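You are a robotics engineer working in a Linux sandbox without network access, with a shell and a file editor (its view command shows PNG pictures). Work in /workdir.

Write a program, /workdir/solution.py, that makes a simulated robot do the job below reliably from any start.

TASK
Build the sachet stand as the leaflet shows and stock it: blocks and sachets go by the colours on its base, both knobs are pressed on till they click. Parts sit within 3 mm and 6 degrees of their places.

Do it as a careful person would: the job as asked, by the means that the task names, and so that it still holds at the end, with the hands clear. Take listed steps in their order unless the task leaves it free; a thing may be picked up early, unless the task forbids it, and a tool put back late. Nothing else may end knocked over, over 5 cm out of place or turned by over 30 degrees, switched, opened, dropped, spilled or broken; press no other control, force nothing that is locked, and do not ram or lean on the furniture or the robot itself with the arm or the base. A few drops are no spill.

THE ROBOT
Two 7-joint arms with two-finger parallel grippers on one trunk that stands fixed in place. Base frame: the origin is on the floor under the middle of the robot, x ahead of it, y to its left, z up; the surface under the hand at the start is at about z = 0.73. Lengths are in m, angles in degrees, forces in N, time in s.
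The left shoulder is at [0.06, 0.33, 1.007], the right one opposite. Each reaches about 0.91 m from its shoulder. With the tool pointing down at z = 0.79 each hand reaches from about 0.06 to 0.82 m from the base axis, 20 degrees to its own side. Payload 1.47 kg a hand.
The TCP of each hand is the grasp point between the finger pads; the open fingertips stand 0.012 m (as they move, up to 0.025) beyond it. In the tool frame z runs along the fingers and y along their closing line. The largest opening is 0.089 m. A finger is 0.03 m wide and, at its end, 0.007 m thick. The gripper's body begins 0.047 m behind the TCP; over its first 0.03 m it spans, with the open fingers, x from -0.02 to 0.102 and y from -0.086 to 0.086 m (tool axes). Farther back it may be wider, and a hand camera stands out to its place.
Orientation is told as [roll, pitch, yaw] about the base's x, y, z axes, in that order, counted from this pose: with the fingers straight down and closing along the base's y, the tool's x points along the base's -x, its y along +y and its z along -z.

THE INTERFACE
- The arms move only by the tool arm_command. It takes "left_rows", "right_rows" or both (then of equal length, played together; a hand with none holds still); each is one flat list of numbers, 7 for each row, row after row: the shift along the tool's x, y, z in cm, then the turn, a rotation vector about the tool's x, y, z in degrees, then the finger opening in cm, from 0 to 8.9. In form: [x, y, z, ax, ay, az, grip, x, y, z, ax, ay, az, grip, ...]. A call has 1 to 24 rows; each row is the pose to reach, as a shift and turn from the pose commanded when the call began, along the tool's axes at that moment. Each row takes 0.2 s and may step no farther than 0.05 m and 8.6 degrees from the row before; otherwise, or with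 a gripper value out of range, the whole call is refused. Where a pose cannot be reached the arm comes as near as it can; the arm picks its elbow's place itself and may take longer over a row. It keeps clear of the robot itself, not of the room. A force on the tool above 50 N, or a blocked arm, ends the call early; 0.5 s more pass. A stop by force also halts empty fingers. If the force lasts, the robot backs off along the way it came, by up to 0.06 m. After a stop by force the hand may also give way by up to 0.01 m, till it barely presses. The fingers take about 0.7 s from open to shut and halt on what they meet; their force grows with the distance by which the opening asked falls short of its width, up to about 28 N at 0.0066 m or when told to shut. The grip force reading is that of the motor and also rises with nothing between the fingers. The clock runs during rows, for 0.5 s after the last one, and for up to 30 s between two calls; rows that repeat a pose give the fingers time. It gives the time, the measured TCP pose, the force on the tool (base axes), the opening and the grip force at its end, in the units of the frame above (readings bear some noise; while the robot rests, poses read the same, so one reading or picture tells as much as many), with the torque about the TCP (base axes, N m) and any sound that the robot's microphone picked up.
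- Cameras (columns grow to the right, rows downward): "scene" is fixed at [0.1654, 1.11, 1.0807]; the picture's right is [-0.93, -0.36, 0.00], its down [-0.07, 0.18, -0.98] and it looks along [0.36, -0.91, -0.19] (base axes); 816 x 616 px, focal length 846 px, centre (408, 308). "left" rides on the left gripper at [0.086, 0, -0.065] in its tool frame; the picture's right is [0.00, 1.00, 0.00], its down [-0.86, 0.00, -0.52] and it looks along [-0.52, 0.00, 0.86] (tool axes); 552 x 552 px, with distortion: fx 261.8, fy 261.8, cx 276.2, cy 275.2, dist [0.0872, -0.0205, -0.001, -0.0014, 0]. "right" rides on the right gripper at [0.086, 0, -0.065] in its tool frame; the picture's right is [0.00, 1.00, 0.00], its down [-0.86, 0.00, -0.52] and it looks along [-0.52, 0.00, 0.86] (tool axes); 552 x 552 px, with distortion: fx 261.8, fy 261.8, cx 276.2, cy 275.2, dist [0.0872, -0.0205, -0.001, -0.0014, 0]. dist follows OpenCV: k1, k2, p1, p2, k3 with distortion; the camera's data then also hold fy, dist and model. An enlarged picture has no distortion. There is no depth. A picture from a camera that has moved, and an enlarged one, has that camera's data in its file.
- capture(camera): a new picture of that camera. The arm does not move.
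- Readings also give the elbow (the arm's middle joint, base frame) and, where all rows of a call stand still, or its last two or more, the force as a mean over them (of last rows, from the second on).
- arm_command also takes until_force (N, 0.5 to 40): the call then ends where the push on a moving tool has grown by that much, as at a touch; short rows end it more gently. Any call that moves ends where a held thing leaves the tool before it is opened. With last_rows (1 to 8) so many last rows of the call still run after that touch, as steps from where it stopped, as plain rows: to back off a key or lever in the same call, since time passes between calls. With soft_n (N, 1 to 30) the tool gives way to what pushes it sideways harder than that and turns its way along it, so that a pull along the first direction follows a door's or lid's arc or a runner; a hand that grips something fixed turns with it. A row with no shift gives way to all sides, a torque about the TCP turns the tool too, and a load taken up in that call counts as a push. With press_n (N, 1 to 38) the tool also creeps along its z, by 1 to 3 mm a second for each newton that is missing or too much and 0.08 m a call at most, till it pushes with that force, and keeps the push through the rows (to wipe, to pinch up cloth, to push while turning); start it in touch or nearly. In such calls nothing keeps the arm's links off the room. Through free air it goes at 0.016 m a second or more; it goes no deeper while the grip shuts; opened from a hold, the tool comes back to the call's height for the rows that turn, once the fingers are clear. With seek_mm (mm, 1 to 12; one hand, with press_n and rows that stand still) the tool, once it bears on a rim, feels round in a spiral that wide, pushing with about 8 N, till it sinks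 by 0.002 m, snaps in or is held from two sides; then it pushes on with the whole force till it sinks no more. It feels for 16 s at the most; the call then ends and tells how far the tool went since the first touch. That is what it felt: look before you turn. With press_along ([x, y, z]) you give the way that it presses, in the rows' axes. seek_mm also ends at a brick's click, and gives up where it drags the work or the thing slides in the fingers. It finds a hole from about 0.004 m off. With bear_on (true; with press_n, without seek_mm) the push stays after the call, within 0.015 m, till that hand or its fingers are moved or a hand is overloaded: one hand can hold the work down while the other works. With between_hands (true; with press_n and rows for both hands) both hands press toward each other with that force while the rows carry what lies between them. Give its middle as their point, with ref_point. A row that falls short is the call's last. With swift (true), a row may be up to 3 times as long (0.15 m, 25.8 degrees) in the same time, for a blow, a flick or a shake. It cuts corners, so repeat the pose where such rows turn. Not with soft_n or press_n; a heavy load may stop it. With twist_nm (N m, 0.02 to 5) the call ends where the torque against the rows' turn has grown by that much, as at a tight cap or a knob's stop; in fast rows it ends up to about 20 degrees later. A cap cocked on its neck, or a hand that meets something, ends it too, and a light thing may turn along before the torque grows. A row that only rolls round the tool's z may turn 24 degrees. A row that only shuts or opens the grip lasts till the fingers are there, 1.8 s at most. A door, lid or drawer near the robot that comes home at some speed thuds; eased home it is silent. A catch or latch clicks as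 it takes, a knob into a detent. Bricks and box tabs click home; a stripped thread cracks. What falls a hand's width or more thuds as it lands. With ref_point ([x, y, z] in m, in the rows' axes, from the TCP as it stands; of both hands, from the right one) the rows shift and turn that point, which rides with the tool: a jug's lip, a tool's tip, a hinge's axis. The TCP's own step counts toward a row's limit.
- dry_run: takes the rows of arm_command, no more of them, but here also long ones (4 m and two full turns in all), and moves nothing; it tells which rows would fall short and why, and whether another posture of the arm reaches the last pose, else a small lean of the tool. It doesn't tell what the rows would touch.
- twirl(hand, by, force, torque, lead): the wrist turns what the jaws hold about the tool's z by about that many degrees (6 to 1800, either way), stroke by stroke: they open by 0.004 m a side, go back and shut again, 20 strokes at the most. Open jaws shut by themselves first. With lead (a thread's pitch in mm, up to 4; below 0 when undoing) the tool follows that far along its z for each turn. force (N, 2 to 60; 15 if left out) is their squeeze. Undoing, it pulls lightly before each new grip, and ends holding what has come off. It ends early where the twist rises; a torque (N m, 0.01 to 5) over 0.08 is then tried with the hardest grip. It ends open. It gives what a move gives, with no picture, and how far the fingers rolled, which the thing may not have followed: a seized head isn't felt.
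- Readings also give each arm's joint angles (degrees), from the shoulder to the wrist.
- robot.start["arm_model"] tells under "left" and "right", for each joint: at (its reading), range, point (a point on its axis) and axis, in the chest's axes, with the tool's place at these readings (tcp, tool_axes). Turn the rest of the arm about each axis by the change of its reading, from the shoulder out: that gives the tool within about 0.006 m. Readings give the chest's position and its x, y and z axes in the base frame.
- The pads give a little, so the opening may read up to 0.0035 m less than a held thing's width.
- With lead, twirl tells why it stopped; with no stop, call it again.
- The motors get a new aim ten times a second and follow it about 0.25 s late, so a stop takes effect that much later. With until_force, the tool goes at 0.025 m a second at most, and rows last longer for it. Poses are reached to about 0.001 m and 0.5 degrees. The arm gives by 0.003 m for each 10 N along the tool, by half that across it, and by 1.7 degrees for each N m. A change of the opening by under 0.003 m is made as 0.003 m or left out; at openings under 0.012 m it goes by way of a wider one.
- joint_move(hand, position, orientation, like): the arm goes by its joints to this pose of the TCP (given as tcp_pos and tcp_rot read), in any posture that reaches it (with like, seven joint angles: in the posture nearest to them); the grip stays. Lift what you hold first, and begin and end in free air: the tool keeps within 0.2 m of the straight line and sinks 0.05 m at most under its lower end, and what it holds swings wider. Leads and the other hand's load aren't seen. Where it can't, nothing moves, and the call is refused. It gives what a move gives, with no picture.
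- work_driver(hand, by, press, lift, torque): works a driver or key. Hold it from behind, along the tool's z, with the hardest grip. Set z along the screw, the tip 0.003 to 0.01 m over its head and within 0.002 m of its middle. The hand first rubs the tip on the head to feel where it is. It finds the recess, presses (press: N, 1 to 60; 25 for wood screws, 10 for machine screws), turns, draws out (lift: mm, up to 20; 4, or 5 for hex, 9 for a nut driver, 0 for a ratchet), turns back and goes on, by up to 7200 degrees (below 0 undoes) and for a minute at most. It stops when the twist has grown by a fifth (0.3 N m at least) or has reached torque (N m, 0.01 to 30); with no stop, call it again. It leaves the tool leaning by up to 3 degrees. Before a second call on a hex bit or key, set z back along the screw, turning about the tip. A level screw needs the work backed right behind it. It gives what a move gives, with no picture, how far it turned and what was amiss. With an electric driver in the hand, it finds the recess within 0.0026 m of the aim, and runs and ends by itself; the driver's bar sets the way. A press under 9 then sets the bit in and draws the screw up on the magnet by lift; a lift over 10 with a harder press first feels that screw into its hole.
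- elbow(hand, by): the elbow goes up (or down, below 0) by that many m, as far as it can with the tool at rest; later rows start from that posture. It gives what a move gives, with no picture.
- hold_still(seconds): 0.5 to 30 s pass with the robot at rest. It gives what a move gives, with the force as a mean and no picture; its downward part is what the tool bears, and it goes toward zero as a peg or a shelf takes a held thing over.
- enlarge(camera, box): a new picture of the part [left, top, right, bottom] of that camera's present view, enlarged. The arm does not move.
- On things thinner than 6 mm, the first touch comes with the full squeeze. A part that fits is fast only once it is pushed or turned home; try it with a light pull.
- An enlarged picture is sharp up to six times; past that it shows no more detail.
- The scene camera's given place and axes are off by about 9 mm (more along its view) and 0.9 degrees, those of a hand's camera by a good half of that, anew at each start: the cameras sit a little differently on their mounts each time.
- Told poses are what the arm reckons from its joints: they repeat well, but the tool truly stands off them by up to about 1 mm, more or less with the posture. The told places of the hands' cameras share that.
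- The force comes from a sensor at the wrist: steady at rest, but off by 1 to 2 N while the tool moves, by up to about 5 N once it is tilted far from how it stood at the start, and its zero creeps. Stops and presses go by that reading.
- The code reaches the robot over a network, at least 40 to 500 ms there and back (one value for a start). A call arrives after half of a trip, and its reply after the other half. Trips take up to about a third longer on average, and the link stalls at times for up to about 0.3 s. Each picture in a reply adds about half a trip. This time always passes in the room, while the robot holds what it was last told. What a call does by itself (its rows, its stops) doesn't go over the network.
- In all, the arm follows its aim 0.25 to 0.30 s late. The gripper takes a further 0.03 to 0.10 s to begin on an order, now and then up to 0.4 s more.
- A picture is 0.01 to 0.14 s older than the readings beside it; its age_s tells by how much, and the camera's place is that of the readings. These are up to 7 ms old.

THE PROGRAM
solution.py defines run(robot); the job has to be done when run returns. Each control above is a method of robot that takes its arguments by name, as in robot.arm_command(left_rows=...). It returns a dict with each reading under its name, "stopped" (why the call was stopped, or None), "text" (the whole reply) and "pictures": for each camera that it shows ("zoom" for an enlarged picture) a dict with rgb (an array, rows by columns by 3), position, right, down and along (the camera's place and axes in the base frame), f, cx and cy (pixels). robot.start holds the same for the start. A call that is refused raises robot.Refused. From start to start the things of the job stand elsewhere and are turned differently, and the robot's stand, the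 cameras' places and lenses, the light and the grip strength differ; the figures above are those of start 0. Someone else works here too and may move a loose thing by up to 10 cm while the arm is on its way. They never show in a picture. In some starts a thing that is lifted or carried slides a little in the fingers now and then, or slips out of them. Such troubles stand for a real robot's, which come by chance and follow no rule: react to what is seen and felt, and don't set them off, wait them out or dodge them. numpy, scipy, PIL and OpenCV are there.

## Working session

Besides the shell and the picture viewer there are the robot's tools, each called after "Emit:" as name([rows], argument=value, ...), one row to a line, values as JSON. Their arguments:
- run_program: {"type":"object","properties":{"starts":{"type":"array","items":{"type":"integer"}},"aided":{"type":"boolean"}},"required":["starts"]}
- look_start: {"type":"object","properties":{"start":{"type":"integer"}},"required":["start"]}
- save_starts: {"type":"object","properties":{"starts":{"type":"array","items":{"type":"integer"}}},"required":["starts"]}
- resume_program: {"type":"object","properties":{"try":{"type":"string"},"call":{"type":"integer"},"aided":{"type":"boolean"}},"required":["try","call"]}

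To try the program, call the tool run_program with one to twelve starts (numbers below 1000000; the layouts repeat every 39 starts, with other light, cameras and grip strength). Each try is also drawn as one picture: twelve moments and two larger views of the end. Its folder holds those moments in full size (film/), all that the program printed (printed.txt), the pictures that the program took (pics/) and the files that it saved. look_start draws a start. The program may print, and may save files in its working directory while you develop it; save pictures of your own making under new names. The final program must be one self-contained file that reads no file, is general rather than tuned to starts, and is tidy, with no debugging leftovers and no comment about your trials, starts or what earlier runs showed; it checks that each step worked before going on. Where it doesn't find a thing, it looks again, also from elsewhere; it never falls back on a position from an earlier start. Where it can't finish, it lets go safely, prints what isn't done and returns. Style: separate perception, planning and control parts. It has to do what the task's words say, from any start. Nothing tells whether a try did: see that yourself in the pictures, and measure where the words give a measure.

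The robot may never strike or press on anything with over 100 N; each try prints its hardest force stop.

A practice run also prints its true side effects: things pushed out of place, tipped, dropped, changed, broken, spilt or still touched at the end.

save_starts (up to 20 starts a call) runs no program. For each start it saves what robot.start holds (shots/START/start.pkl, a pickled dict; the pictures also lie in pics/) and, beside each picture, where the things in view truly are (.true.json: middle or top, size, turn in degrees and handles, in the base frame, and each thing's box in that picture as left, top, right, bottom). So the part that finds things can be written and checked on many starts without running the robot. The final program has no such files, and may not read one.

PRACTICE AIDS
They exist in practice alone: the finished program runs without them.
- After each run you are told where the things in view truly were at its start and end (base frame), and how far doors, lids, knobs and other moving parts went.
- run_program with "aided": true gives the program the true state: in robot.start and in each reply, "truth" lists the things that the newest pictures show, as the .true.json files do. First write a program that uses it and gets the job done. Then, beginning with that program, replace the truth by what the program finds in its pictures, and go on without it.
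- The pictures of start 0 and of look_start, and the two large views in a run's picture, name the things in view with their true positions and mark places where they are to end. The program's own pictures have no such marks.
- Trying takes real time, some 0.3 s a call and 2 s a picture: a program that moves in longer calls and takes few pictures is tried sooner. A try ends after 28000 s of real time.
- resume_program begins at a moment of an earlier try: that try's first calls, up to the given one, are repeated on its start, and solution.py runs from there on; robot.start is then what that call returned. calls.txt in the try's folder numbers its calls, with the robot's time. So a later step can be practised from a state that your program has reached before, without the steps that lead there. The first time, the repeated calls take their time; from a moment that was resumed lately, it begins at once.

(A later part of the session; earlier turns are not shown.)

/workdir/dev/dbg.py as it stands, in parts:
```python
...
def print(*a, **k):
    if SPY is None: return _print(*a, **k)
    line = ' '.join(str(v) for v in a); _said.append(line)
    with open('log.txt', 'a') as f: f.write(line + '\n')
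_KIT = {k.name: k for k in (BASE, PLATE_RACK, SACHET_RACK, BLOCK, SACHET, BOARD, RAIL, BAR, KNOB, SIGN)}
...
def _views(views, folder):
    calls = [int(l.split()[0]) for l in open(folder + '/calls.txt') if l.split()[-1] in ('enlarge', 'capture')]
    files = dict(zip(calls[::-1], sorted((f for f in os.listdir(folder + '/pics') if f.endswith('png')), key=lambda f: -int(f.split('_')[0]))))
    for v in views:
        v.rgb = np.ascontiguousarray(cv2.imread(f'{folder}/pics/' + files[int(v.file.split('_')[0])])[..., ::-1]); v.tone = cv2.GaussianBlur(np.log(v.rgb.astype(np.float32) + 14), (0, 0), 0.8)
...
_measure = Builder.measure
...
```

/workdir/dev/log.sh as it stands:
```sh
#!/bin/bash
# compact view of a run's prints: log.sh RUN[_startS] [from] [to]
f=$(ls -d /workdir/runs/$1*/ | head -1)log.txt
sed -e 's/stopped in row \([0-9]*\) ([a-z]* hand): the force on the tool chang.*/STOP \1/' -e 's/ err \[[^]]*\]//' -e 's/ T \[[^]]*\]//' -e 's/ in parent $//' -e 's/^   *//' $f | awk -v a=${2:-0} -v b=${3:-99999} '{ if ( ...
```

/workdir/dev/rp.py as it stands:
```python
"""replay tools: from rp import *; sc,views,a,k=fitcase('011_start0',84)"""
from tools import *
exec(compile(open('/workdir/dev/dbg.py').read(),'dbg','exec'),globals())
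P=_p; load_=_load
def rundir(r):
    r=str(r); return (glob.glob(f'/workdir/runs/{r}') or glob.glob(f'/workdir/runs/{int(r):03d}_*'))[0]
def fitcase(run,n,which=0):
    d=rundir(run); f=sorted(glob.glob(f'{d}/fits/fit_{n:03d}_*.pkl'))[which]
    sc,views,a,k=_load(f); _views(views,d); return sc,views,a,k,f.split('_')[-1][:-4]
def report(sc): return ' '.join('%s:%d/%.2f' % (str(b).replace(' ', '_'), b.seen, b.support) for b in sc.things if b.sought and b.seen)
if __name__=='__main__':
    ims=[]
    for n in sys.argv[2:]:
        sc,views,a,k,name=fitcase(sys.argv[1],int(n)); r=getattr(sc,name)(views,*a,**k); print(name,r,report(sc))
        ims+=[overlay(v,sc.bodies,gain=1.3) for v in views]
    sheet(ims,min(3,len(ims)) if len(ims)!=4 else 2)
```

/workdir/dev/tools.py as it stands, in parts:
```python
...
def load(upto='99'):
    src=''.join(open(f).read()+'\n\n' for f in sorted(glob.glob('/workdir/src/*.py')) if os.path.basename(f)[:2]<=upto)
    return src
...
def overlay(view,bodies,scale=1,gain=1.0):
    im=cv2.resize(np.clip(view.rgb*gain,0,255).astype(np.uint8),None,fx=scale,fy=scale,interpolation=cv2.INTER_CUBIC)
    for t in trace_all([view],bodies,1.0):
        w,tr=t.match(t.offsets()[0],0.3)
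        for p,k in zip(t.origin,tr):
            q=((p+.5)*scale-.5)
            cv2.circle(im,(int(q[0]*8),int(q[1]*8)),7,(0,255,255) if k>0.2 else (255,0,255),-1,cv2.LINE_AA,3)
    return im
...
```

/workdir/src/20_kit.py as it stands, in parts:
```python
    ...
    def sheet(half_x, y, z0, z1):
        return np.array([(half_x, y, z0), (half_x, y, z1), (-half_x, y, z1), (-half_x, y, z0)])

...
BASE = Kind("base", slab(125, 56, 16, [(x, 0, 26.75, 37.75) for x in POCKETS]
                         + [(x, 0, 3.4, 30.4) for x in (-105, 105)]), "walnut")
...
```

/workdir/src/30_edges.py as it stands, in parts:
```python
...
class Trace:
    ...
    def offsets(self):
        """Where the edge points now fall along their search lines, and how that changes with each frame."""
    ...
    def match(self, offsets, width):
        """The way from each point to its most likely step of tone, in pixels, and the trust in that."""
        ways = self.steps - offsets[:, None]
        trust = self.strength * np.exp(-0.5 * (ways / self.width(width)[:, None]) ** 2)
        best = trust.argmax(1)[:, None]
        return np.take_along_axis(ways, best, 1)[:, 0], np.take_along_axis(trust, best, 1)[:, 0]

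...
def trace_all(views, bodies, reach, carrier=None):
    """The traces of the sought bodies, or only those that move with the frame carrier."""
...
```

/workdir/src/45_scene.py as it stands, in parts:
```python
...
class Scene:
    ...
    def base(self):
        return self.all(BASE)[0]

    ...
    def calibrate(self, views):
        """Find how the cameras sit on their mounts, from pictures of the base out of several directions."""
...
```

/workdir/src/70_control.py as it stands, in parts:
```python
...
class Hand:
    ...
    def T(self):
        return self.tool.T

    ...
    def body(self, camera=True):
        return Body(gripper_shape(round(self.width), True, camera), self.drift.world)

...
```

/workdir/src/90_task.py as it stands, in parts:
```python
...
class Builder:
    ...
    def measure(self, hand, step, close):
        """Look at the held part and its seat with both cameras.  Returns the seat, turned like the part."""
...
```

```bash
cd /workdir; dev/log.sh 018_start3 0 33 | head -3; cat > tmp/a.py <<'E'
from rp import *
sc,views,a,k,name=fitcase('018_start3',48)
print('base0',P(sc.base.T))
r=sc.measure(views,*a); print(report(sc),P(sc.base.T))
sheet([overlay(v,sc.bodies,gain=1.3) for v in views],2)
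for v in views: print(v.file,P(v.told),v.focal,v.centre)
import glob
sc2,views2,a2,k2=load_(glob.glob(rundir('018_start3')+'/fits/*calibrate.pkl')[0]); _views=globals().get('_views') or __import__('rp')._views
_views(views2,rundir('018_start3')); sc2.calibrate(views2)
for v in views2:
    t=trace_all([v],[sc2.base],1.0)[0]; w,tr=t.match(t.offsets()[0],0.3)
    print(v.file,P(v.told),P(v.drift.T),v.focal[0].round(),t.count,(tr>.2).mean().round(2))
E
PYTHONPATH=dev python3 tmp/a.py
```

```text
fit_005_identify 1.3s base:620/0.80 (494.9 -44.4 730.0 | 0.0 -0.0 93.2)
fit_031_calibrate 4.3s base:12136/0.84 True
mounts ['(1.8 -2.4 -0.3 | -0.2 -0.2 0.2)', '(2.1 0.7 -5.6 | -0.7 0.2 -0.1)'] base (495.8 -44.0 730.0 | 0.0 0.0 93.0) play [0.76 0.63 0.52 0.06 0.09 0.03]Traceback (most recent call last):
  File "/workdir/tmp/a.py", line 1, in <module>
    from rp import *
  File "/workdir/dev/rp.py", line 2, in <module>
    from tools import *
  File "/workdir/dev/tools.py", line 5, in <module>
    exec(compile(load(os.environ.get('UPTO','99')),'src','exec'),globals())
    ~~~~^^^^^^^^^^^^^^^^^^^^^^^^^^^^^^^^^^^^^^^^^^^^^^^^^^^^^^^^^^^^^^^^^^^
  File "src", line 6, in <module>
ModuleNotFoundError: No module named 'cv2'
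```

View /workdir/tmp/m.png

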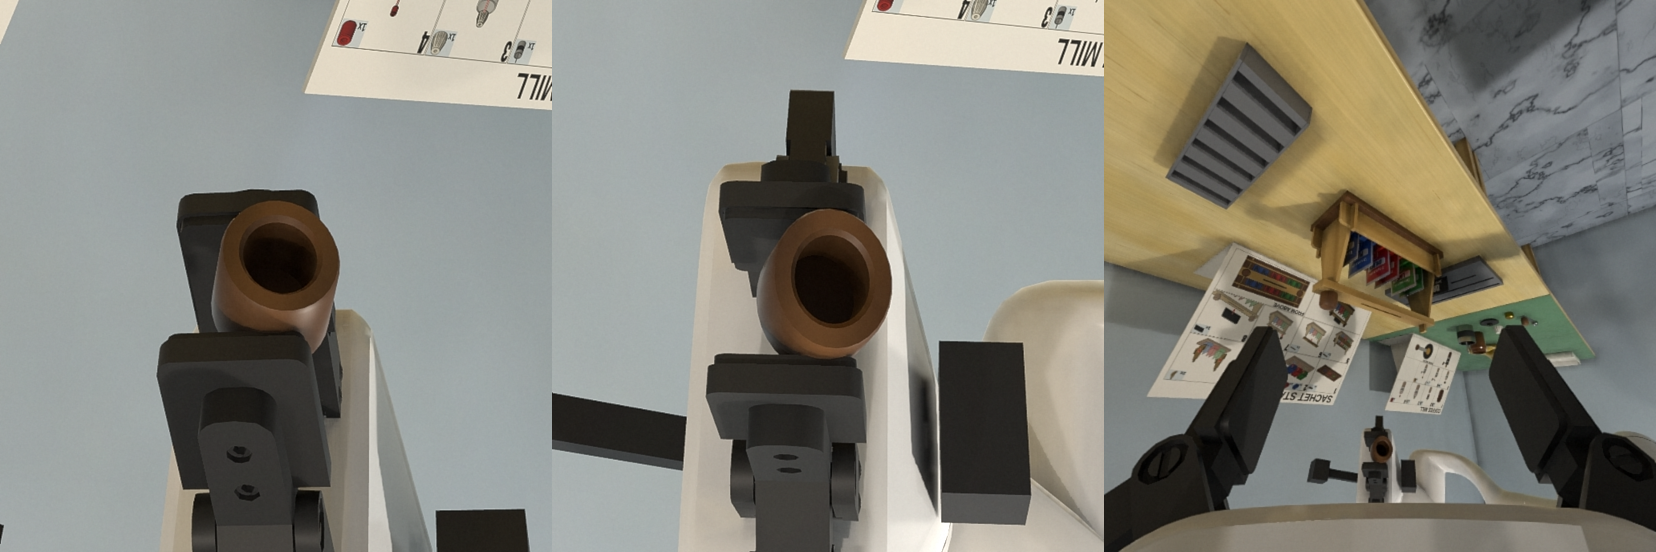

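```bash
cd /workdir; printf '#!/bin/bash\ncd /workdir; PYTHONPATH=/workdir/dev:$PYTHONPATH exec python3 "$@"\n' > py; chmod +x py; ./py tmp/a.py
```

```text
base0 (494.8 -43.4 728.3 | 0.1 -0.0 93.1)
base:942/0.73 blue_block:1068/0.98 (494.8 -43.2 728.3 | 0.1 -0.0 93.2)
045_zoom (365.3 231.5 1048.4 | 78.9 123.6 -26.2) [939.4 939.4] [231.8 522.4]
046_zoom (500.1 -110.4 777.0 | -123.8 -130.5 -0.3) [604.3 604.3] [299.4  99. ]
047_zoom (500.1 -110.4 777.0 | -123.8 -130.5 -0.3) [513.5 513.5] [294.3 173.3]
048_zoom (365.3 231.5 1048.4 | 78.9 123.6 -26.2) [1576.5 1576.5] [347.9 568. ]
004_left (616.8 200.0 1072.4 | 174.2 -9.8 38.5) (0.4 -0.2 0.2 | 0.0 0.0 -0.0) 262.0 638 0.79
005_right (617.0 -200.4 1072.2 | -174.0 -9.8 -38.4) (-0.1 -0.1 -0.1 | 0.0 -0.0 -0.0) 262.0 611 0.79
008_left (448.0 -106.4 1020.2 | 78.3 -154.0 5.2) (-0.3 -0.3 -0.0 | 0.0 -0.0 0.0) 262.0 716 0.84
009_zoom (448.0 -106.3 1020.3 | 78.3 -154.0 5.2) (-0.5 -0.2 0.1 | 0.0 -0.0 0.0) 725.0 716 0.87
011_left (487.8 -38.3 1030.1 | 157.2 -59.0 34.7) (0.4 -0.3 0.3 | 0.0 0.0 0.0) 262.0 588 0.91
012_zoom (487.8 -38.4 1030.1 | 157.1 -59.0 34.7) (0.4 -0.2 0.3 | 0.0 0.0 0.0) 700.0 588 0.9
014_left (550.5 10.0 1020.6 | -163.4 -66.6 -11.7) (0.3 0.2 0.1 | -0.0 0.0 -0.0) 262.0 675 0.72
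015_zoom (550.4 10.0 1020.5 | -163.4 -66.6 -11.7) (0.4 0.5 -0.4 | -0.0 0.0 -0.0) 688.0 675 0.96
017_left (365.1 231.8 1048.4 | 78.9 123.6 -26.2) (-0.3 0.2 -0.2 | -0.0 -0.0 0.0) 262.0 721 0.55
018_zoom (365.2 231.7 1048.4 | 78.9 123.6 -26.2) (-0.8 0.3 -0.5 | -0.0 -0.1 0.0) 1094.0 721 0.63
021_right (458.4 23.7 1020.2 | -88.6 -148.3 -6.2) (0.3 -0.5 0.3 | 0.0 0.0 0.0) 262.0 716 0.94
022_zoom (458.4 23.7 1020.3 | -88.6 -148.3 -6.2) (0.5 -0.4 -0.1 | 0.1 0.0 -0.0) 704.0 716 0.99
024_right (487.4 -49.3 1030.2 | -162.1 -48.6 -35.5) (-0.4 -0.2 -0.1 | 0.0 -0.0 0.0) 262.0 590 0.85
025_zoom (487.4 -49.2 1030.3 | -162.1 -48.6 -35.5) (-0.7 -0.1 -0.2 | 0.0 -0.1 -0.0) 660.0 590 0.99
027_right (541.8 -105.5 1020.4 | 158.6 -76.7 11.2) (-0.0 -0.0 0.1 | -0.0 0.0 0.0) 262.0 716 0.82
028_zoom (541.7 -105.4 1020.3 | 158.6 -76.6 11.2) (-0.3 0.2 0.1 | -0.0 -0.0 -0.0) 714.0 716 0.98
030_right (365.8 -321.0 1048.5 | -78.5 123.5 26.6) (0.4 0.5 0.0 | -0.1 0.1 -0.0) 262.0 721 0.84
031_zoom (365.9 -321.0 1048.6 | -78.5 123.5 26.6) (0.4 0.6 -0.1 | -0.1 0.0 0.0) 1011.0 721 0.83
```

View /workdir/tmp/m.png

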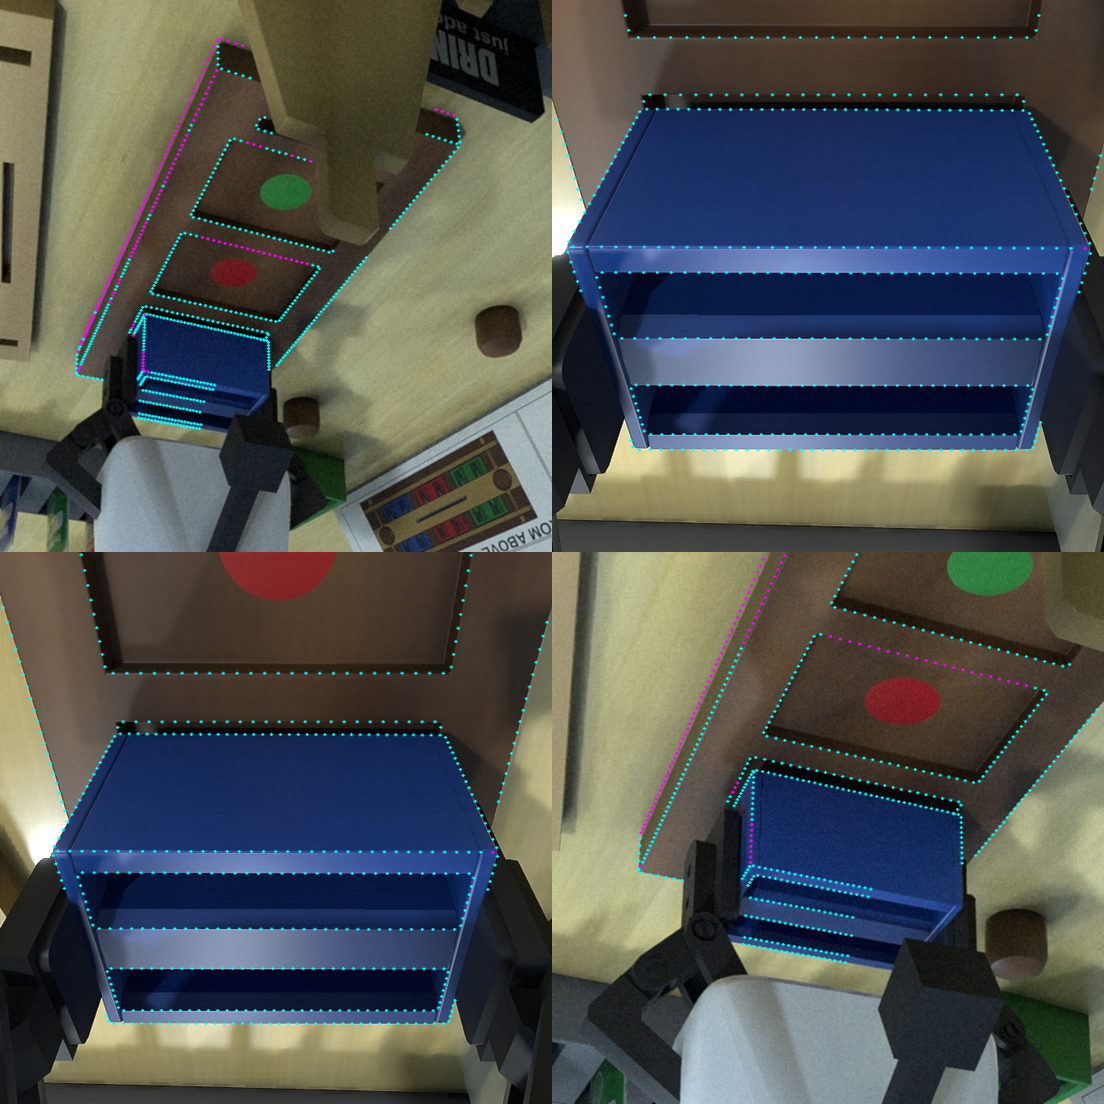

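```bash
cd /workdir; cat > tmp/a.py <<'E'
from rp import *
sc,views,a,k,name=fitcase('018_start3',48)
r=sc.measure(views,*a)
def crop(v,b,s,gain=1.8):
    A=overlay(v,sc.bodies,s,gain)[b[1]*s:b[3]*s,b[0]*s:b[2]*s]
    return A
sheet([crop(views[3],(70,90,250,300),4),crop(views[2],(40,60,220,270),4)],2)
E
./py tmp/a.py
```

```text
(no output)
```

View /workdir/tmp/m.png

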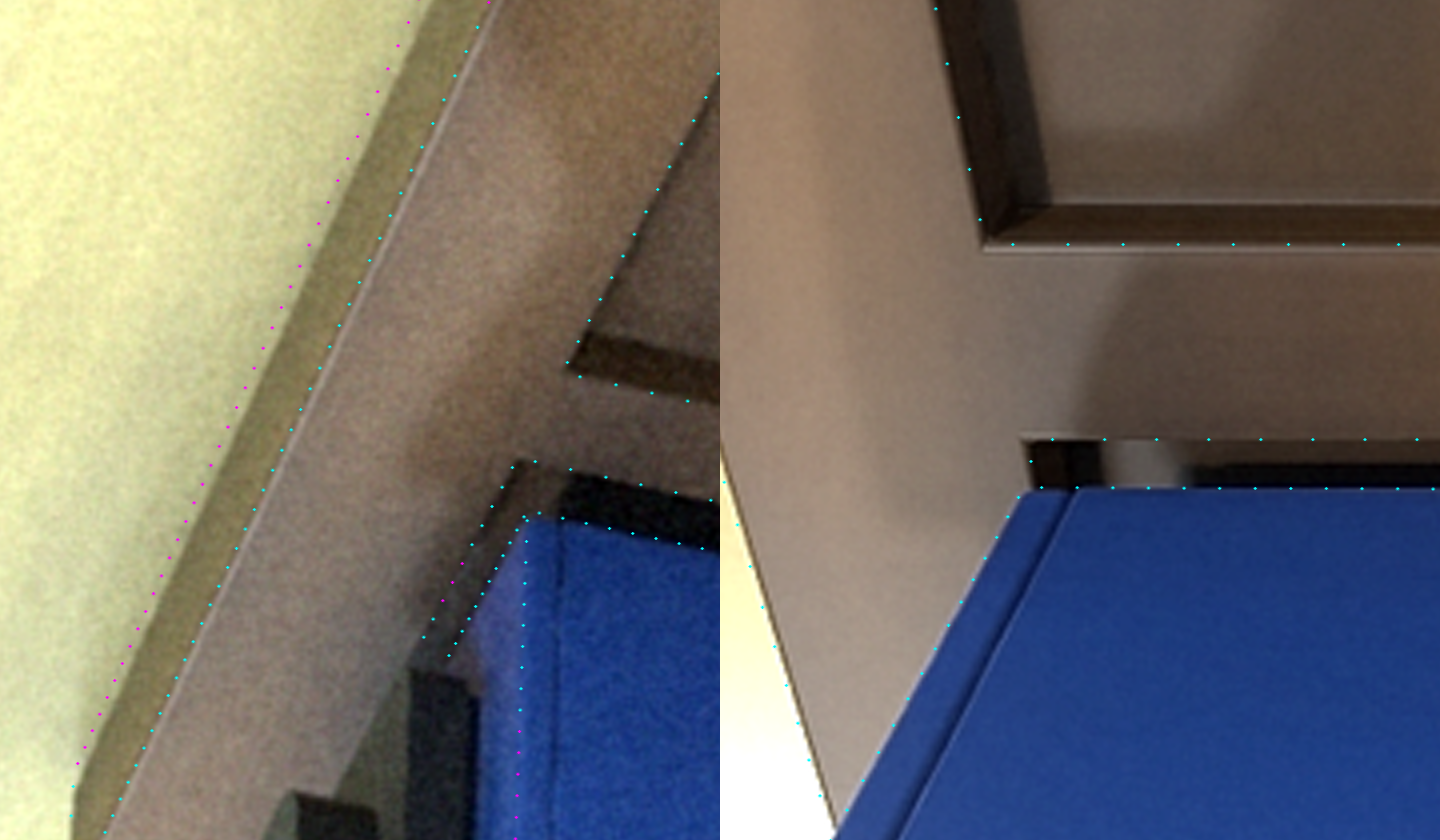

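```bash
cd /workdir; python3 - <<'E'
import json
d=json.load(open('shots/3/pics/000_scene.true.json'))
print(d.keys())
for t in d['things'][:9]: print(t)
E
dev/log.sh 018_start4 236 260 | cut -c1-200 | head -20; dev/log.sh 018_start0 | grep -E "STOP|^==" | awk '/^==/{printf "\n%s %s %s %s: ",$4,$5,$6,$8} /STOP/{n=0; for(i=1;i<=NF;i++) if($i=="STOP") printf "%s ",$(i+1)}'; dev/log.sh 018_start0 470 490 | tail -6
```

```text
dict_keys(['time_s', 'things'])
{'name': 'stand base', 'centre': [0.496, -0.045, 0.738], 'size': [0.25, 0.112, 0.016], 'yaw': -87.0, 'tilt': 0, 'foot_top_z': [0.73, 0.746], 'box': [312, 349, 478, 446]}
{'name': 'end board', 'centre': [0.427, 0.172, 0.816], 'size': [0.11, 0.006, 0.162], 'yaw': 0.0, 'tilt': 0, 'foot_top_z': [0.735, 0.897], 'box': [312, 315, 440, 509]}
{'name': 'side rail', 'centre': [0.495, 0.248, 0.755], 'size': [0.25, 0.006, 0.04], 'yaw': 0.0, 'tilt': 0, 'foot_top_z': [0.735, 0.775], 'box': [116, 460, 406, 563]}
{'name': 'end board', 'centre': [0.563, 0.172, 0.816], 'size': [0.11, 0.006, 0.162], 'yaw': 0.0, 'tilt': 0, 'foot_top_z': [0.735, 0.897], 'box': [176, 298, 290, 468]}
{'name': 'side rail', 'centre': [0.495, 0.21, 0.755], 'size': [0.25, 0.006, 0.04], 'yaw': 0.0, 'tilt': 0, 'foot_top_z': [0.735, 0.775], 'box': [148, 441, 425, 535]}
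{'name': 'top bar', 'centre': [0.379, -0.057, 0.736], 'size': [0.25, 0.03, 0.012], 'yaw': 101.0, 'tilt': 0, 'foot_top_z': [0.73, 0.742], 'box': [480, 364, 527, 471]}
{'name': 'drinks sign', 'centre': [0.495, 0.134, 0.758], 'size': [0.09, 0.004, 0.047], 'yaw': 0.0, 'tilt': 0, 'foot_top_z': [0.735, 0.782], 'box': [276, 415, 333, 462]}
{'name': 'sachet block', 'centre': [0.65, -0.271, 0.748], 'size': [0.074, 0.052, 0.036], 'yaw': 83.0, 'tilt': 0, 'foot_top_z': [0.73, 0.766], 'box': [330, 297, 390, 337]}
{'name': 'lime sachet', 'centre': [0.48, -0.335, 0.775], 'size': [0.065, 0.009, 0.082], 'yaw': -90.0, 'tilt': 2, 'foot_top_z': [0.734, 0.816], 'box': [483, 266, 497, 316]}
fit_236_locate 0.1s rack_of_sachets:256/0.57 green_sachet:177/1.00 True
at (631.0 -334.9 735.9 | 1.4 1.5 90.1) in parent (83.3 -0.5 4.0 | 1.6 1.5 90.0)
#237 361s r [ 632.1 -333.8  818.5] F [-0.5, -0.2, 0.3] w 0.024  
#239 365s r [ 632.4 -334.6  854.6] F [-0.4, -0.1, 0.1] w 0.0064  
fit_243_measure 0.9s base:473/0.82 green_sachet:691/0.97 red_block:246/0.95 green_block:669/0.95 blue_block:88/0.98 True
miss (1.3 0.0 55.3 | 1.0 0.4 -0.1) hold (-0.7 -0.7 1.8 | -1.2 0.2 0.1) drift (-0.1 -0.7 -0.1 | 0.1 -0.0 0.0) base (561.6 -39.6 729.5 | -0.0 -0.0 90.3)
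#244 373s r [561.6  39.3 865.6] F [-0.4, -0.3, 0.1] w 0.0064  
fit_248_measure 1.0s base:716/0.85 green_sachet:831/0.98 red_block:334/0.93 green_block:760/0.96 blue_block:89/0.98 True
miss (-1.1 0.1 36.7 | 0.5 0.1 0.0) hold (-0.9 -0.7 1.9 | -1.2 0.1 -0.0) drift (-0.1 -0.7 -0.0 | 0.1 -0.0 0.0) base (561.6 -39.6 729.4 | -0.0 -0.0 90.3)
#249 380s r [561.9  39.4 829.4] F [-0.3, 0.2, 0.6] w 0.0064 STOP 22  
fit_254_inspect 0.5s base:597/0.83 green_sachet:447/0.98 red_block:191/0.98 green_block:605/0.95 blue_block:88/0.97 True
at (562.1 39.5 745.0 | -0.3 0.2 -179.5) in parent (79.0 -1.0 15.5 | 0.0 -0.3 90.2)
fitted: green sachet
== #254 382s end board right tilt 5 bite 52 at -6 open 24/18 drop 0 cost 0.9 (0.2s)
Traceback (most recent call last):
File "solution.py", line 1781, in run
else: _run(SPY)
~~~~^^^^^
File "solution.py", line 1685, in run
builder.build()

blue block right 0: 12 
red block right 0: 10 6 12 
green block right 20: 9 12 
blue sachet right 0: 22 
blue sachet right 0: 22 
red sachet right 0: 
red sachet right 0: 
green sachet right 10: 
green sachet right 5: 
end board left 10: 
end board left 0: 10 9 8 
side rail left 5: 
side rail left 5: 
top bar left 0: 20 
knob left tilt bite: 17 8 
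knob left tilt bite: 10 16 7 
sign left tilt bite: miss (1.4 0.6 11.5 | 0.4 -0.1 -0.2) hold (-5.8 -0.3 -0.2 | 0.2 0.2 0.4) drift (-0.6 -1.5 -0.6 | 0.1 -0.0 -0.1) base (588.8 40.6 729.7 | 0.0 0.0 97.7)
#475 669s l [587.9  33.4 920.7] F [-1.8, -0.2, 3.1] w 0.004  
fit_480_inspect 0.9s base:350/0.75 sign:404/0.76 end_board:224/0.83 end_board:247/0.88 side_rail:399/0.90 side_rail:113/0.97 red_block:65/0.91 green_block:54/0.98 blue_block:28/0.82 top_bar:823/0.96 knob:124/0.85 knob:18
at (589.3 41.1 876.4 | 0.6 -0.6 -82.2) in parent (0.4 -0.4 146.6 | -0.0 -1.1 -179.9)
fitted: sign
END calls 483 sim 683.4 real 483 waiting 353
```

```bash
cd /workdir; cat > dev/edges.py <<'E'
"""edges.py KIND runs...: mean residual of each model edge, by view direction"""
from rp import *
import rp,collections
kind=rp._KIT[sys.argv[1]]; acc=collections.defaultdict(list)
for run in sys.argv[2:]:
    d=rundir(run)
    fs=sorted(glob.glob(d+'/fits/*_calibrate.pkl')+glob.glob(d+'/fits/*_measure.pkl')[::3]+glob.glob(d+'/fits/*_locate.pkl')[::2])
    for f in fs:
        sc,views,a,k=load_(f); name=f.split('_')[-1][:-4]
        if name=='locate' and a[0].kind is not kind: continue
        if name=='measure' and not any(t.kind is kind and (t is sc.base or t.parent in(sc.base,a[0].parent)) for t in sc.things): continue
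        if name=='calibrate' and kind is not BASE: continue
        rp._views(views,d); getattr(sc,name)(views,*a,**k)
        for t in trace_all([v for v in views if v.focal[0]>400],sc.bodies,2.0):
            if t.body.shape is not kind.shape: continue
            o,sl=t.offsets(); w,tr=t.match(o,0.7); g=sl[t.body][:,:3]
            P0=kind.shape.points; from scipy.spatial import cKDTree
            idx=cKDTree(P0).query(t.points)[1]
            for p,tg,gi,wi,ti,z in zip(P0[idx],kind.shape.tangents[idx],g,w,tr,t.zoom):
                ax=np.abs(tg).argmax()
                if abs(tg[ax])<0.99 or ti<0.2: continue
                s=np.where(p<0,-1,1); s[2]=1; key=(ax,*[round(abs(p[i]),2) for i in range(3) if i!=ax])
                n=np.delete(gi*s,ax)/z
                acc[key].append((*n,wi/z,ti))
for key in sorted(acc):
    A=np.array(acc[key])
    if len(A)<40: continue
    W=A[:,3:]; x=np.linalg.solve((A[:,:2]*W).T@A[:,:2]+3*np.eye(2),(A[:,:2]*W).T@A[:,2])
    sg=np.where(A[:,0]<0,-1,1); ang=np.degrees(np.arctan2(A[:,1]*sg,A[:,0]*sg)); r=A[:,2]*sg/np.hypot(A[:,0],A[:,1])
    print('xyz'[key[0]],key[1:],len(A),'shift',x,' '.join('%d:%.2f(%d)'%(c,np.median(r[m]),m.sum()) for c in range(-75,90,30) if (m:=np.abs(ang-c)<=15).sum()>15))
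E
./py dev/edges.py base 018_start0 018_start3 018_start4 018_start6 2>&1 | sed 's/np.float64//g'; ./py dev/edges.py block 018_start0 018_start3 018_start4 018_start6 2>&1 | sed 's/np.float64//g'
```

```text
x ((30.4), (16.0)) 478 shift [-0.04 -0.01] -45:-0.03(109) -15:0.01(117) 15:-0.07(169) 45:-0.03(83)
x ((37.75), (16.0)) 6949 shift [-0.04 -0.16] -45:-0.00(2038) -15:0.10(1951) 15:-0.08(1886) 45:-0.13(1074)
x ((56.0), (0.0)) 3154 shift [-0.15  0.89] -45:-0.34(356) -15:-0.41(2715) 15:0.11(83)
x ((56.0), (16.0)) 10780 shift [-0.05 -0.24] -45:0.12(1666) -15:0.02(3496) 15:-0.14(3408) 45:-0.12(2210)
y ((26.75), (16.0)) 2965 shift [-0.06 -0.17] -45:0.00(608) -15:0.01(740) 15:-0.07(1001) 45:-0.14(616)
y ((39.25), (16.0)) 2941 shift [ 0.08 -0.1 ] -45:0.15(679) -15:0.08(482) 15:-0.01(1013) 45:0.05(767)
y ((92.75), (16.0)) 2734 shift [-0.1  -0.21] -45:-0.01(874) -15:0.01(794) 15:-0.10(453) 45:-0.30(613)
y ((101.6), (16.0)) 2312 shift [ 0.12 -0.09] -45:0.11(749) -15:0.11(563) 15:0.05(504) 45:0.01(496)
y ((108.4), (16.0)) 2358 shift [-0.02 -0.15] -45:0.03(697) -15:0.04(600) 15:-0.03(546) 45:-0.21(515)
y ((125.0), (0.0)) 1622 shift [-0.17 -0.27] -45:0.19(882) -15:-0.39(677) 15:0.06(63)
y ((125.0), (16.0)) 4188 shift [-0.06 -0.12] -45:-0.08(989) -15:0.08(654) 15:-0.03(1302) 45:-0.16(1239)
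z ((125.0), (56.0)) 800 shift [-0.12 -0.16] -75:-0.06(83) -45:-0.02(133) -15:0.11(31) 15:-0.04(115) 45:-0.29(161) 75:-0.22(277)
x ((6.1), (36.0)) 7869 shift [0.14 0.07] -75:0.07(354) -45:0.02(2589) -15:0.05(883) 15:0.12(953) 45:0.13(2751) 75:0.19(339)
x ((20.9), (36.0)) 8022 shift [-0.08  0.06] -75:-0.09(221) -45:-0.08(3332) -15:-0.05(1182) 15:-0.01(823) 45:0.01(1690) 75:-0.00(774)
x ((26.0), (0.0)) 2365 shift [0.2  0.16] -45:0.04(1628) -15:0.13(737)
x ((26.0), (36.0)) 8563 shift [ 0.04 -0.1 ] -75:0.22(46) -45:0.11(3433) -15:0.01(1265) 15:0.03(958) 45:-0.03(2037) 75:-0.08(824)
y ((34.0), (36.0)) 3125 shift [-0.03  0.1 ] -45:-0.11(887) -15:-0.06(395) 15:0.07(818) 45:-0.06(1025)
y ((37.0), (0.0)) 432 shift [0.2  0.73] -45:-0.33(214) -15:-0.07(218)
y ((37.0), (36.0)) 4866 shift [-0.   -0.21] -45:0.13(1939) -15:-0.18(448) 15:-0.03(1013) 45:-0.13(1466)
z ((37.0), (26.0)) 5461 shift [-0.22  0.03] -75:-0.14(61) -45:-0.29(888) -15:-0.17(787) 15:-0.18(1065) 45:-0.16(2223) 75:-0.11(437)
```

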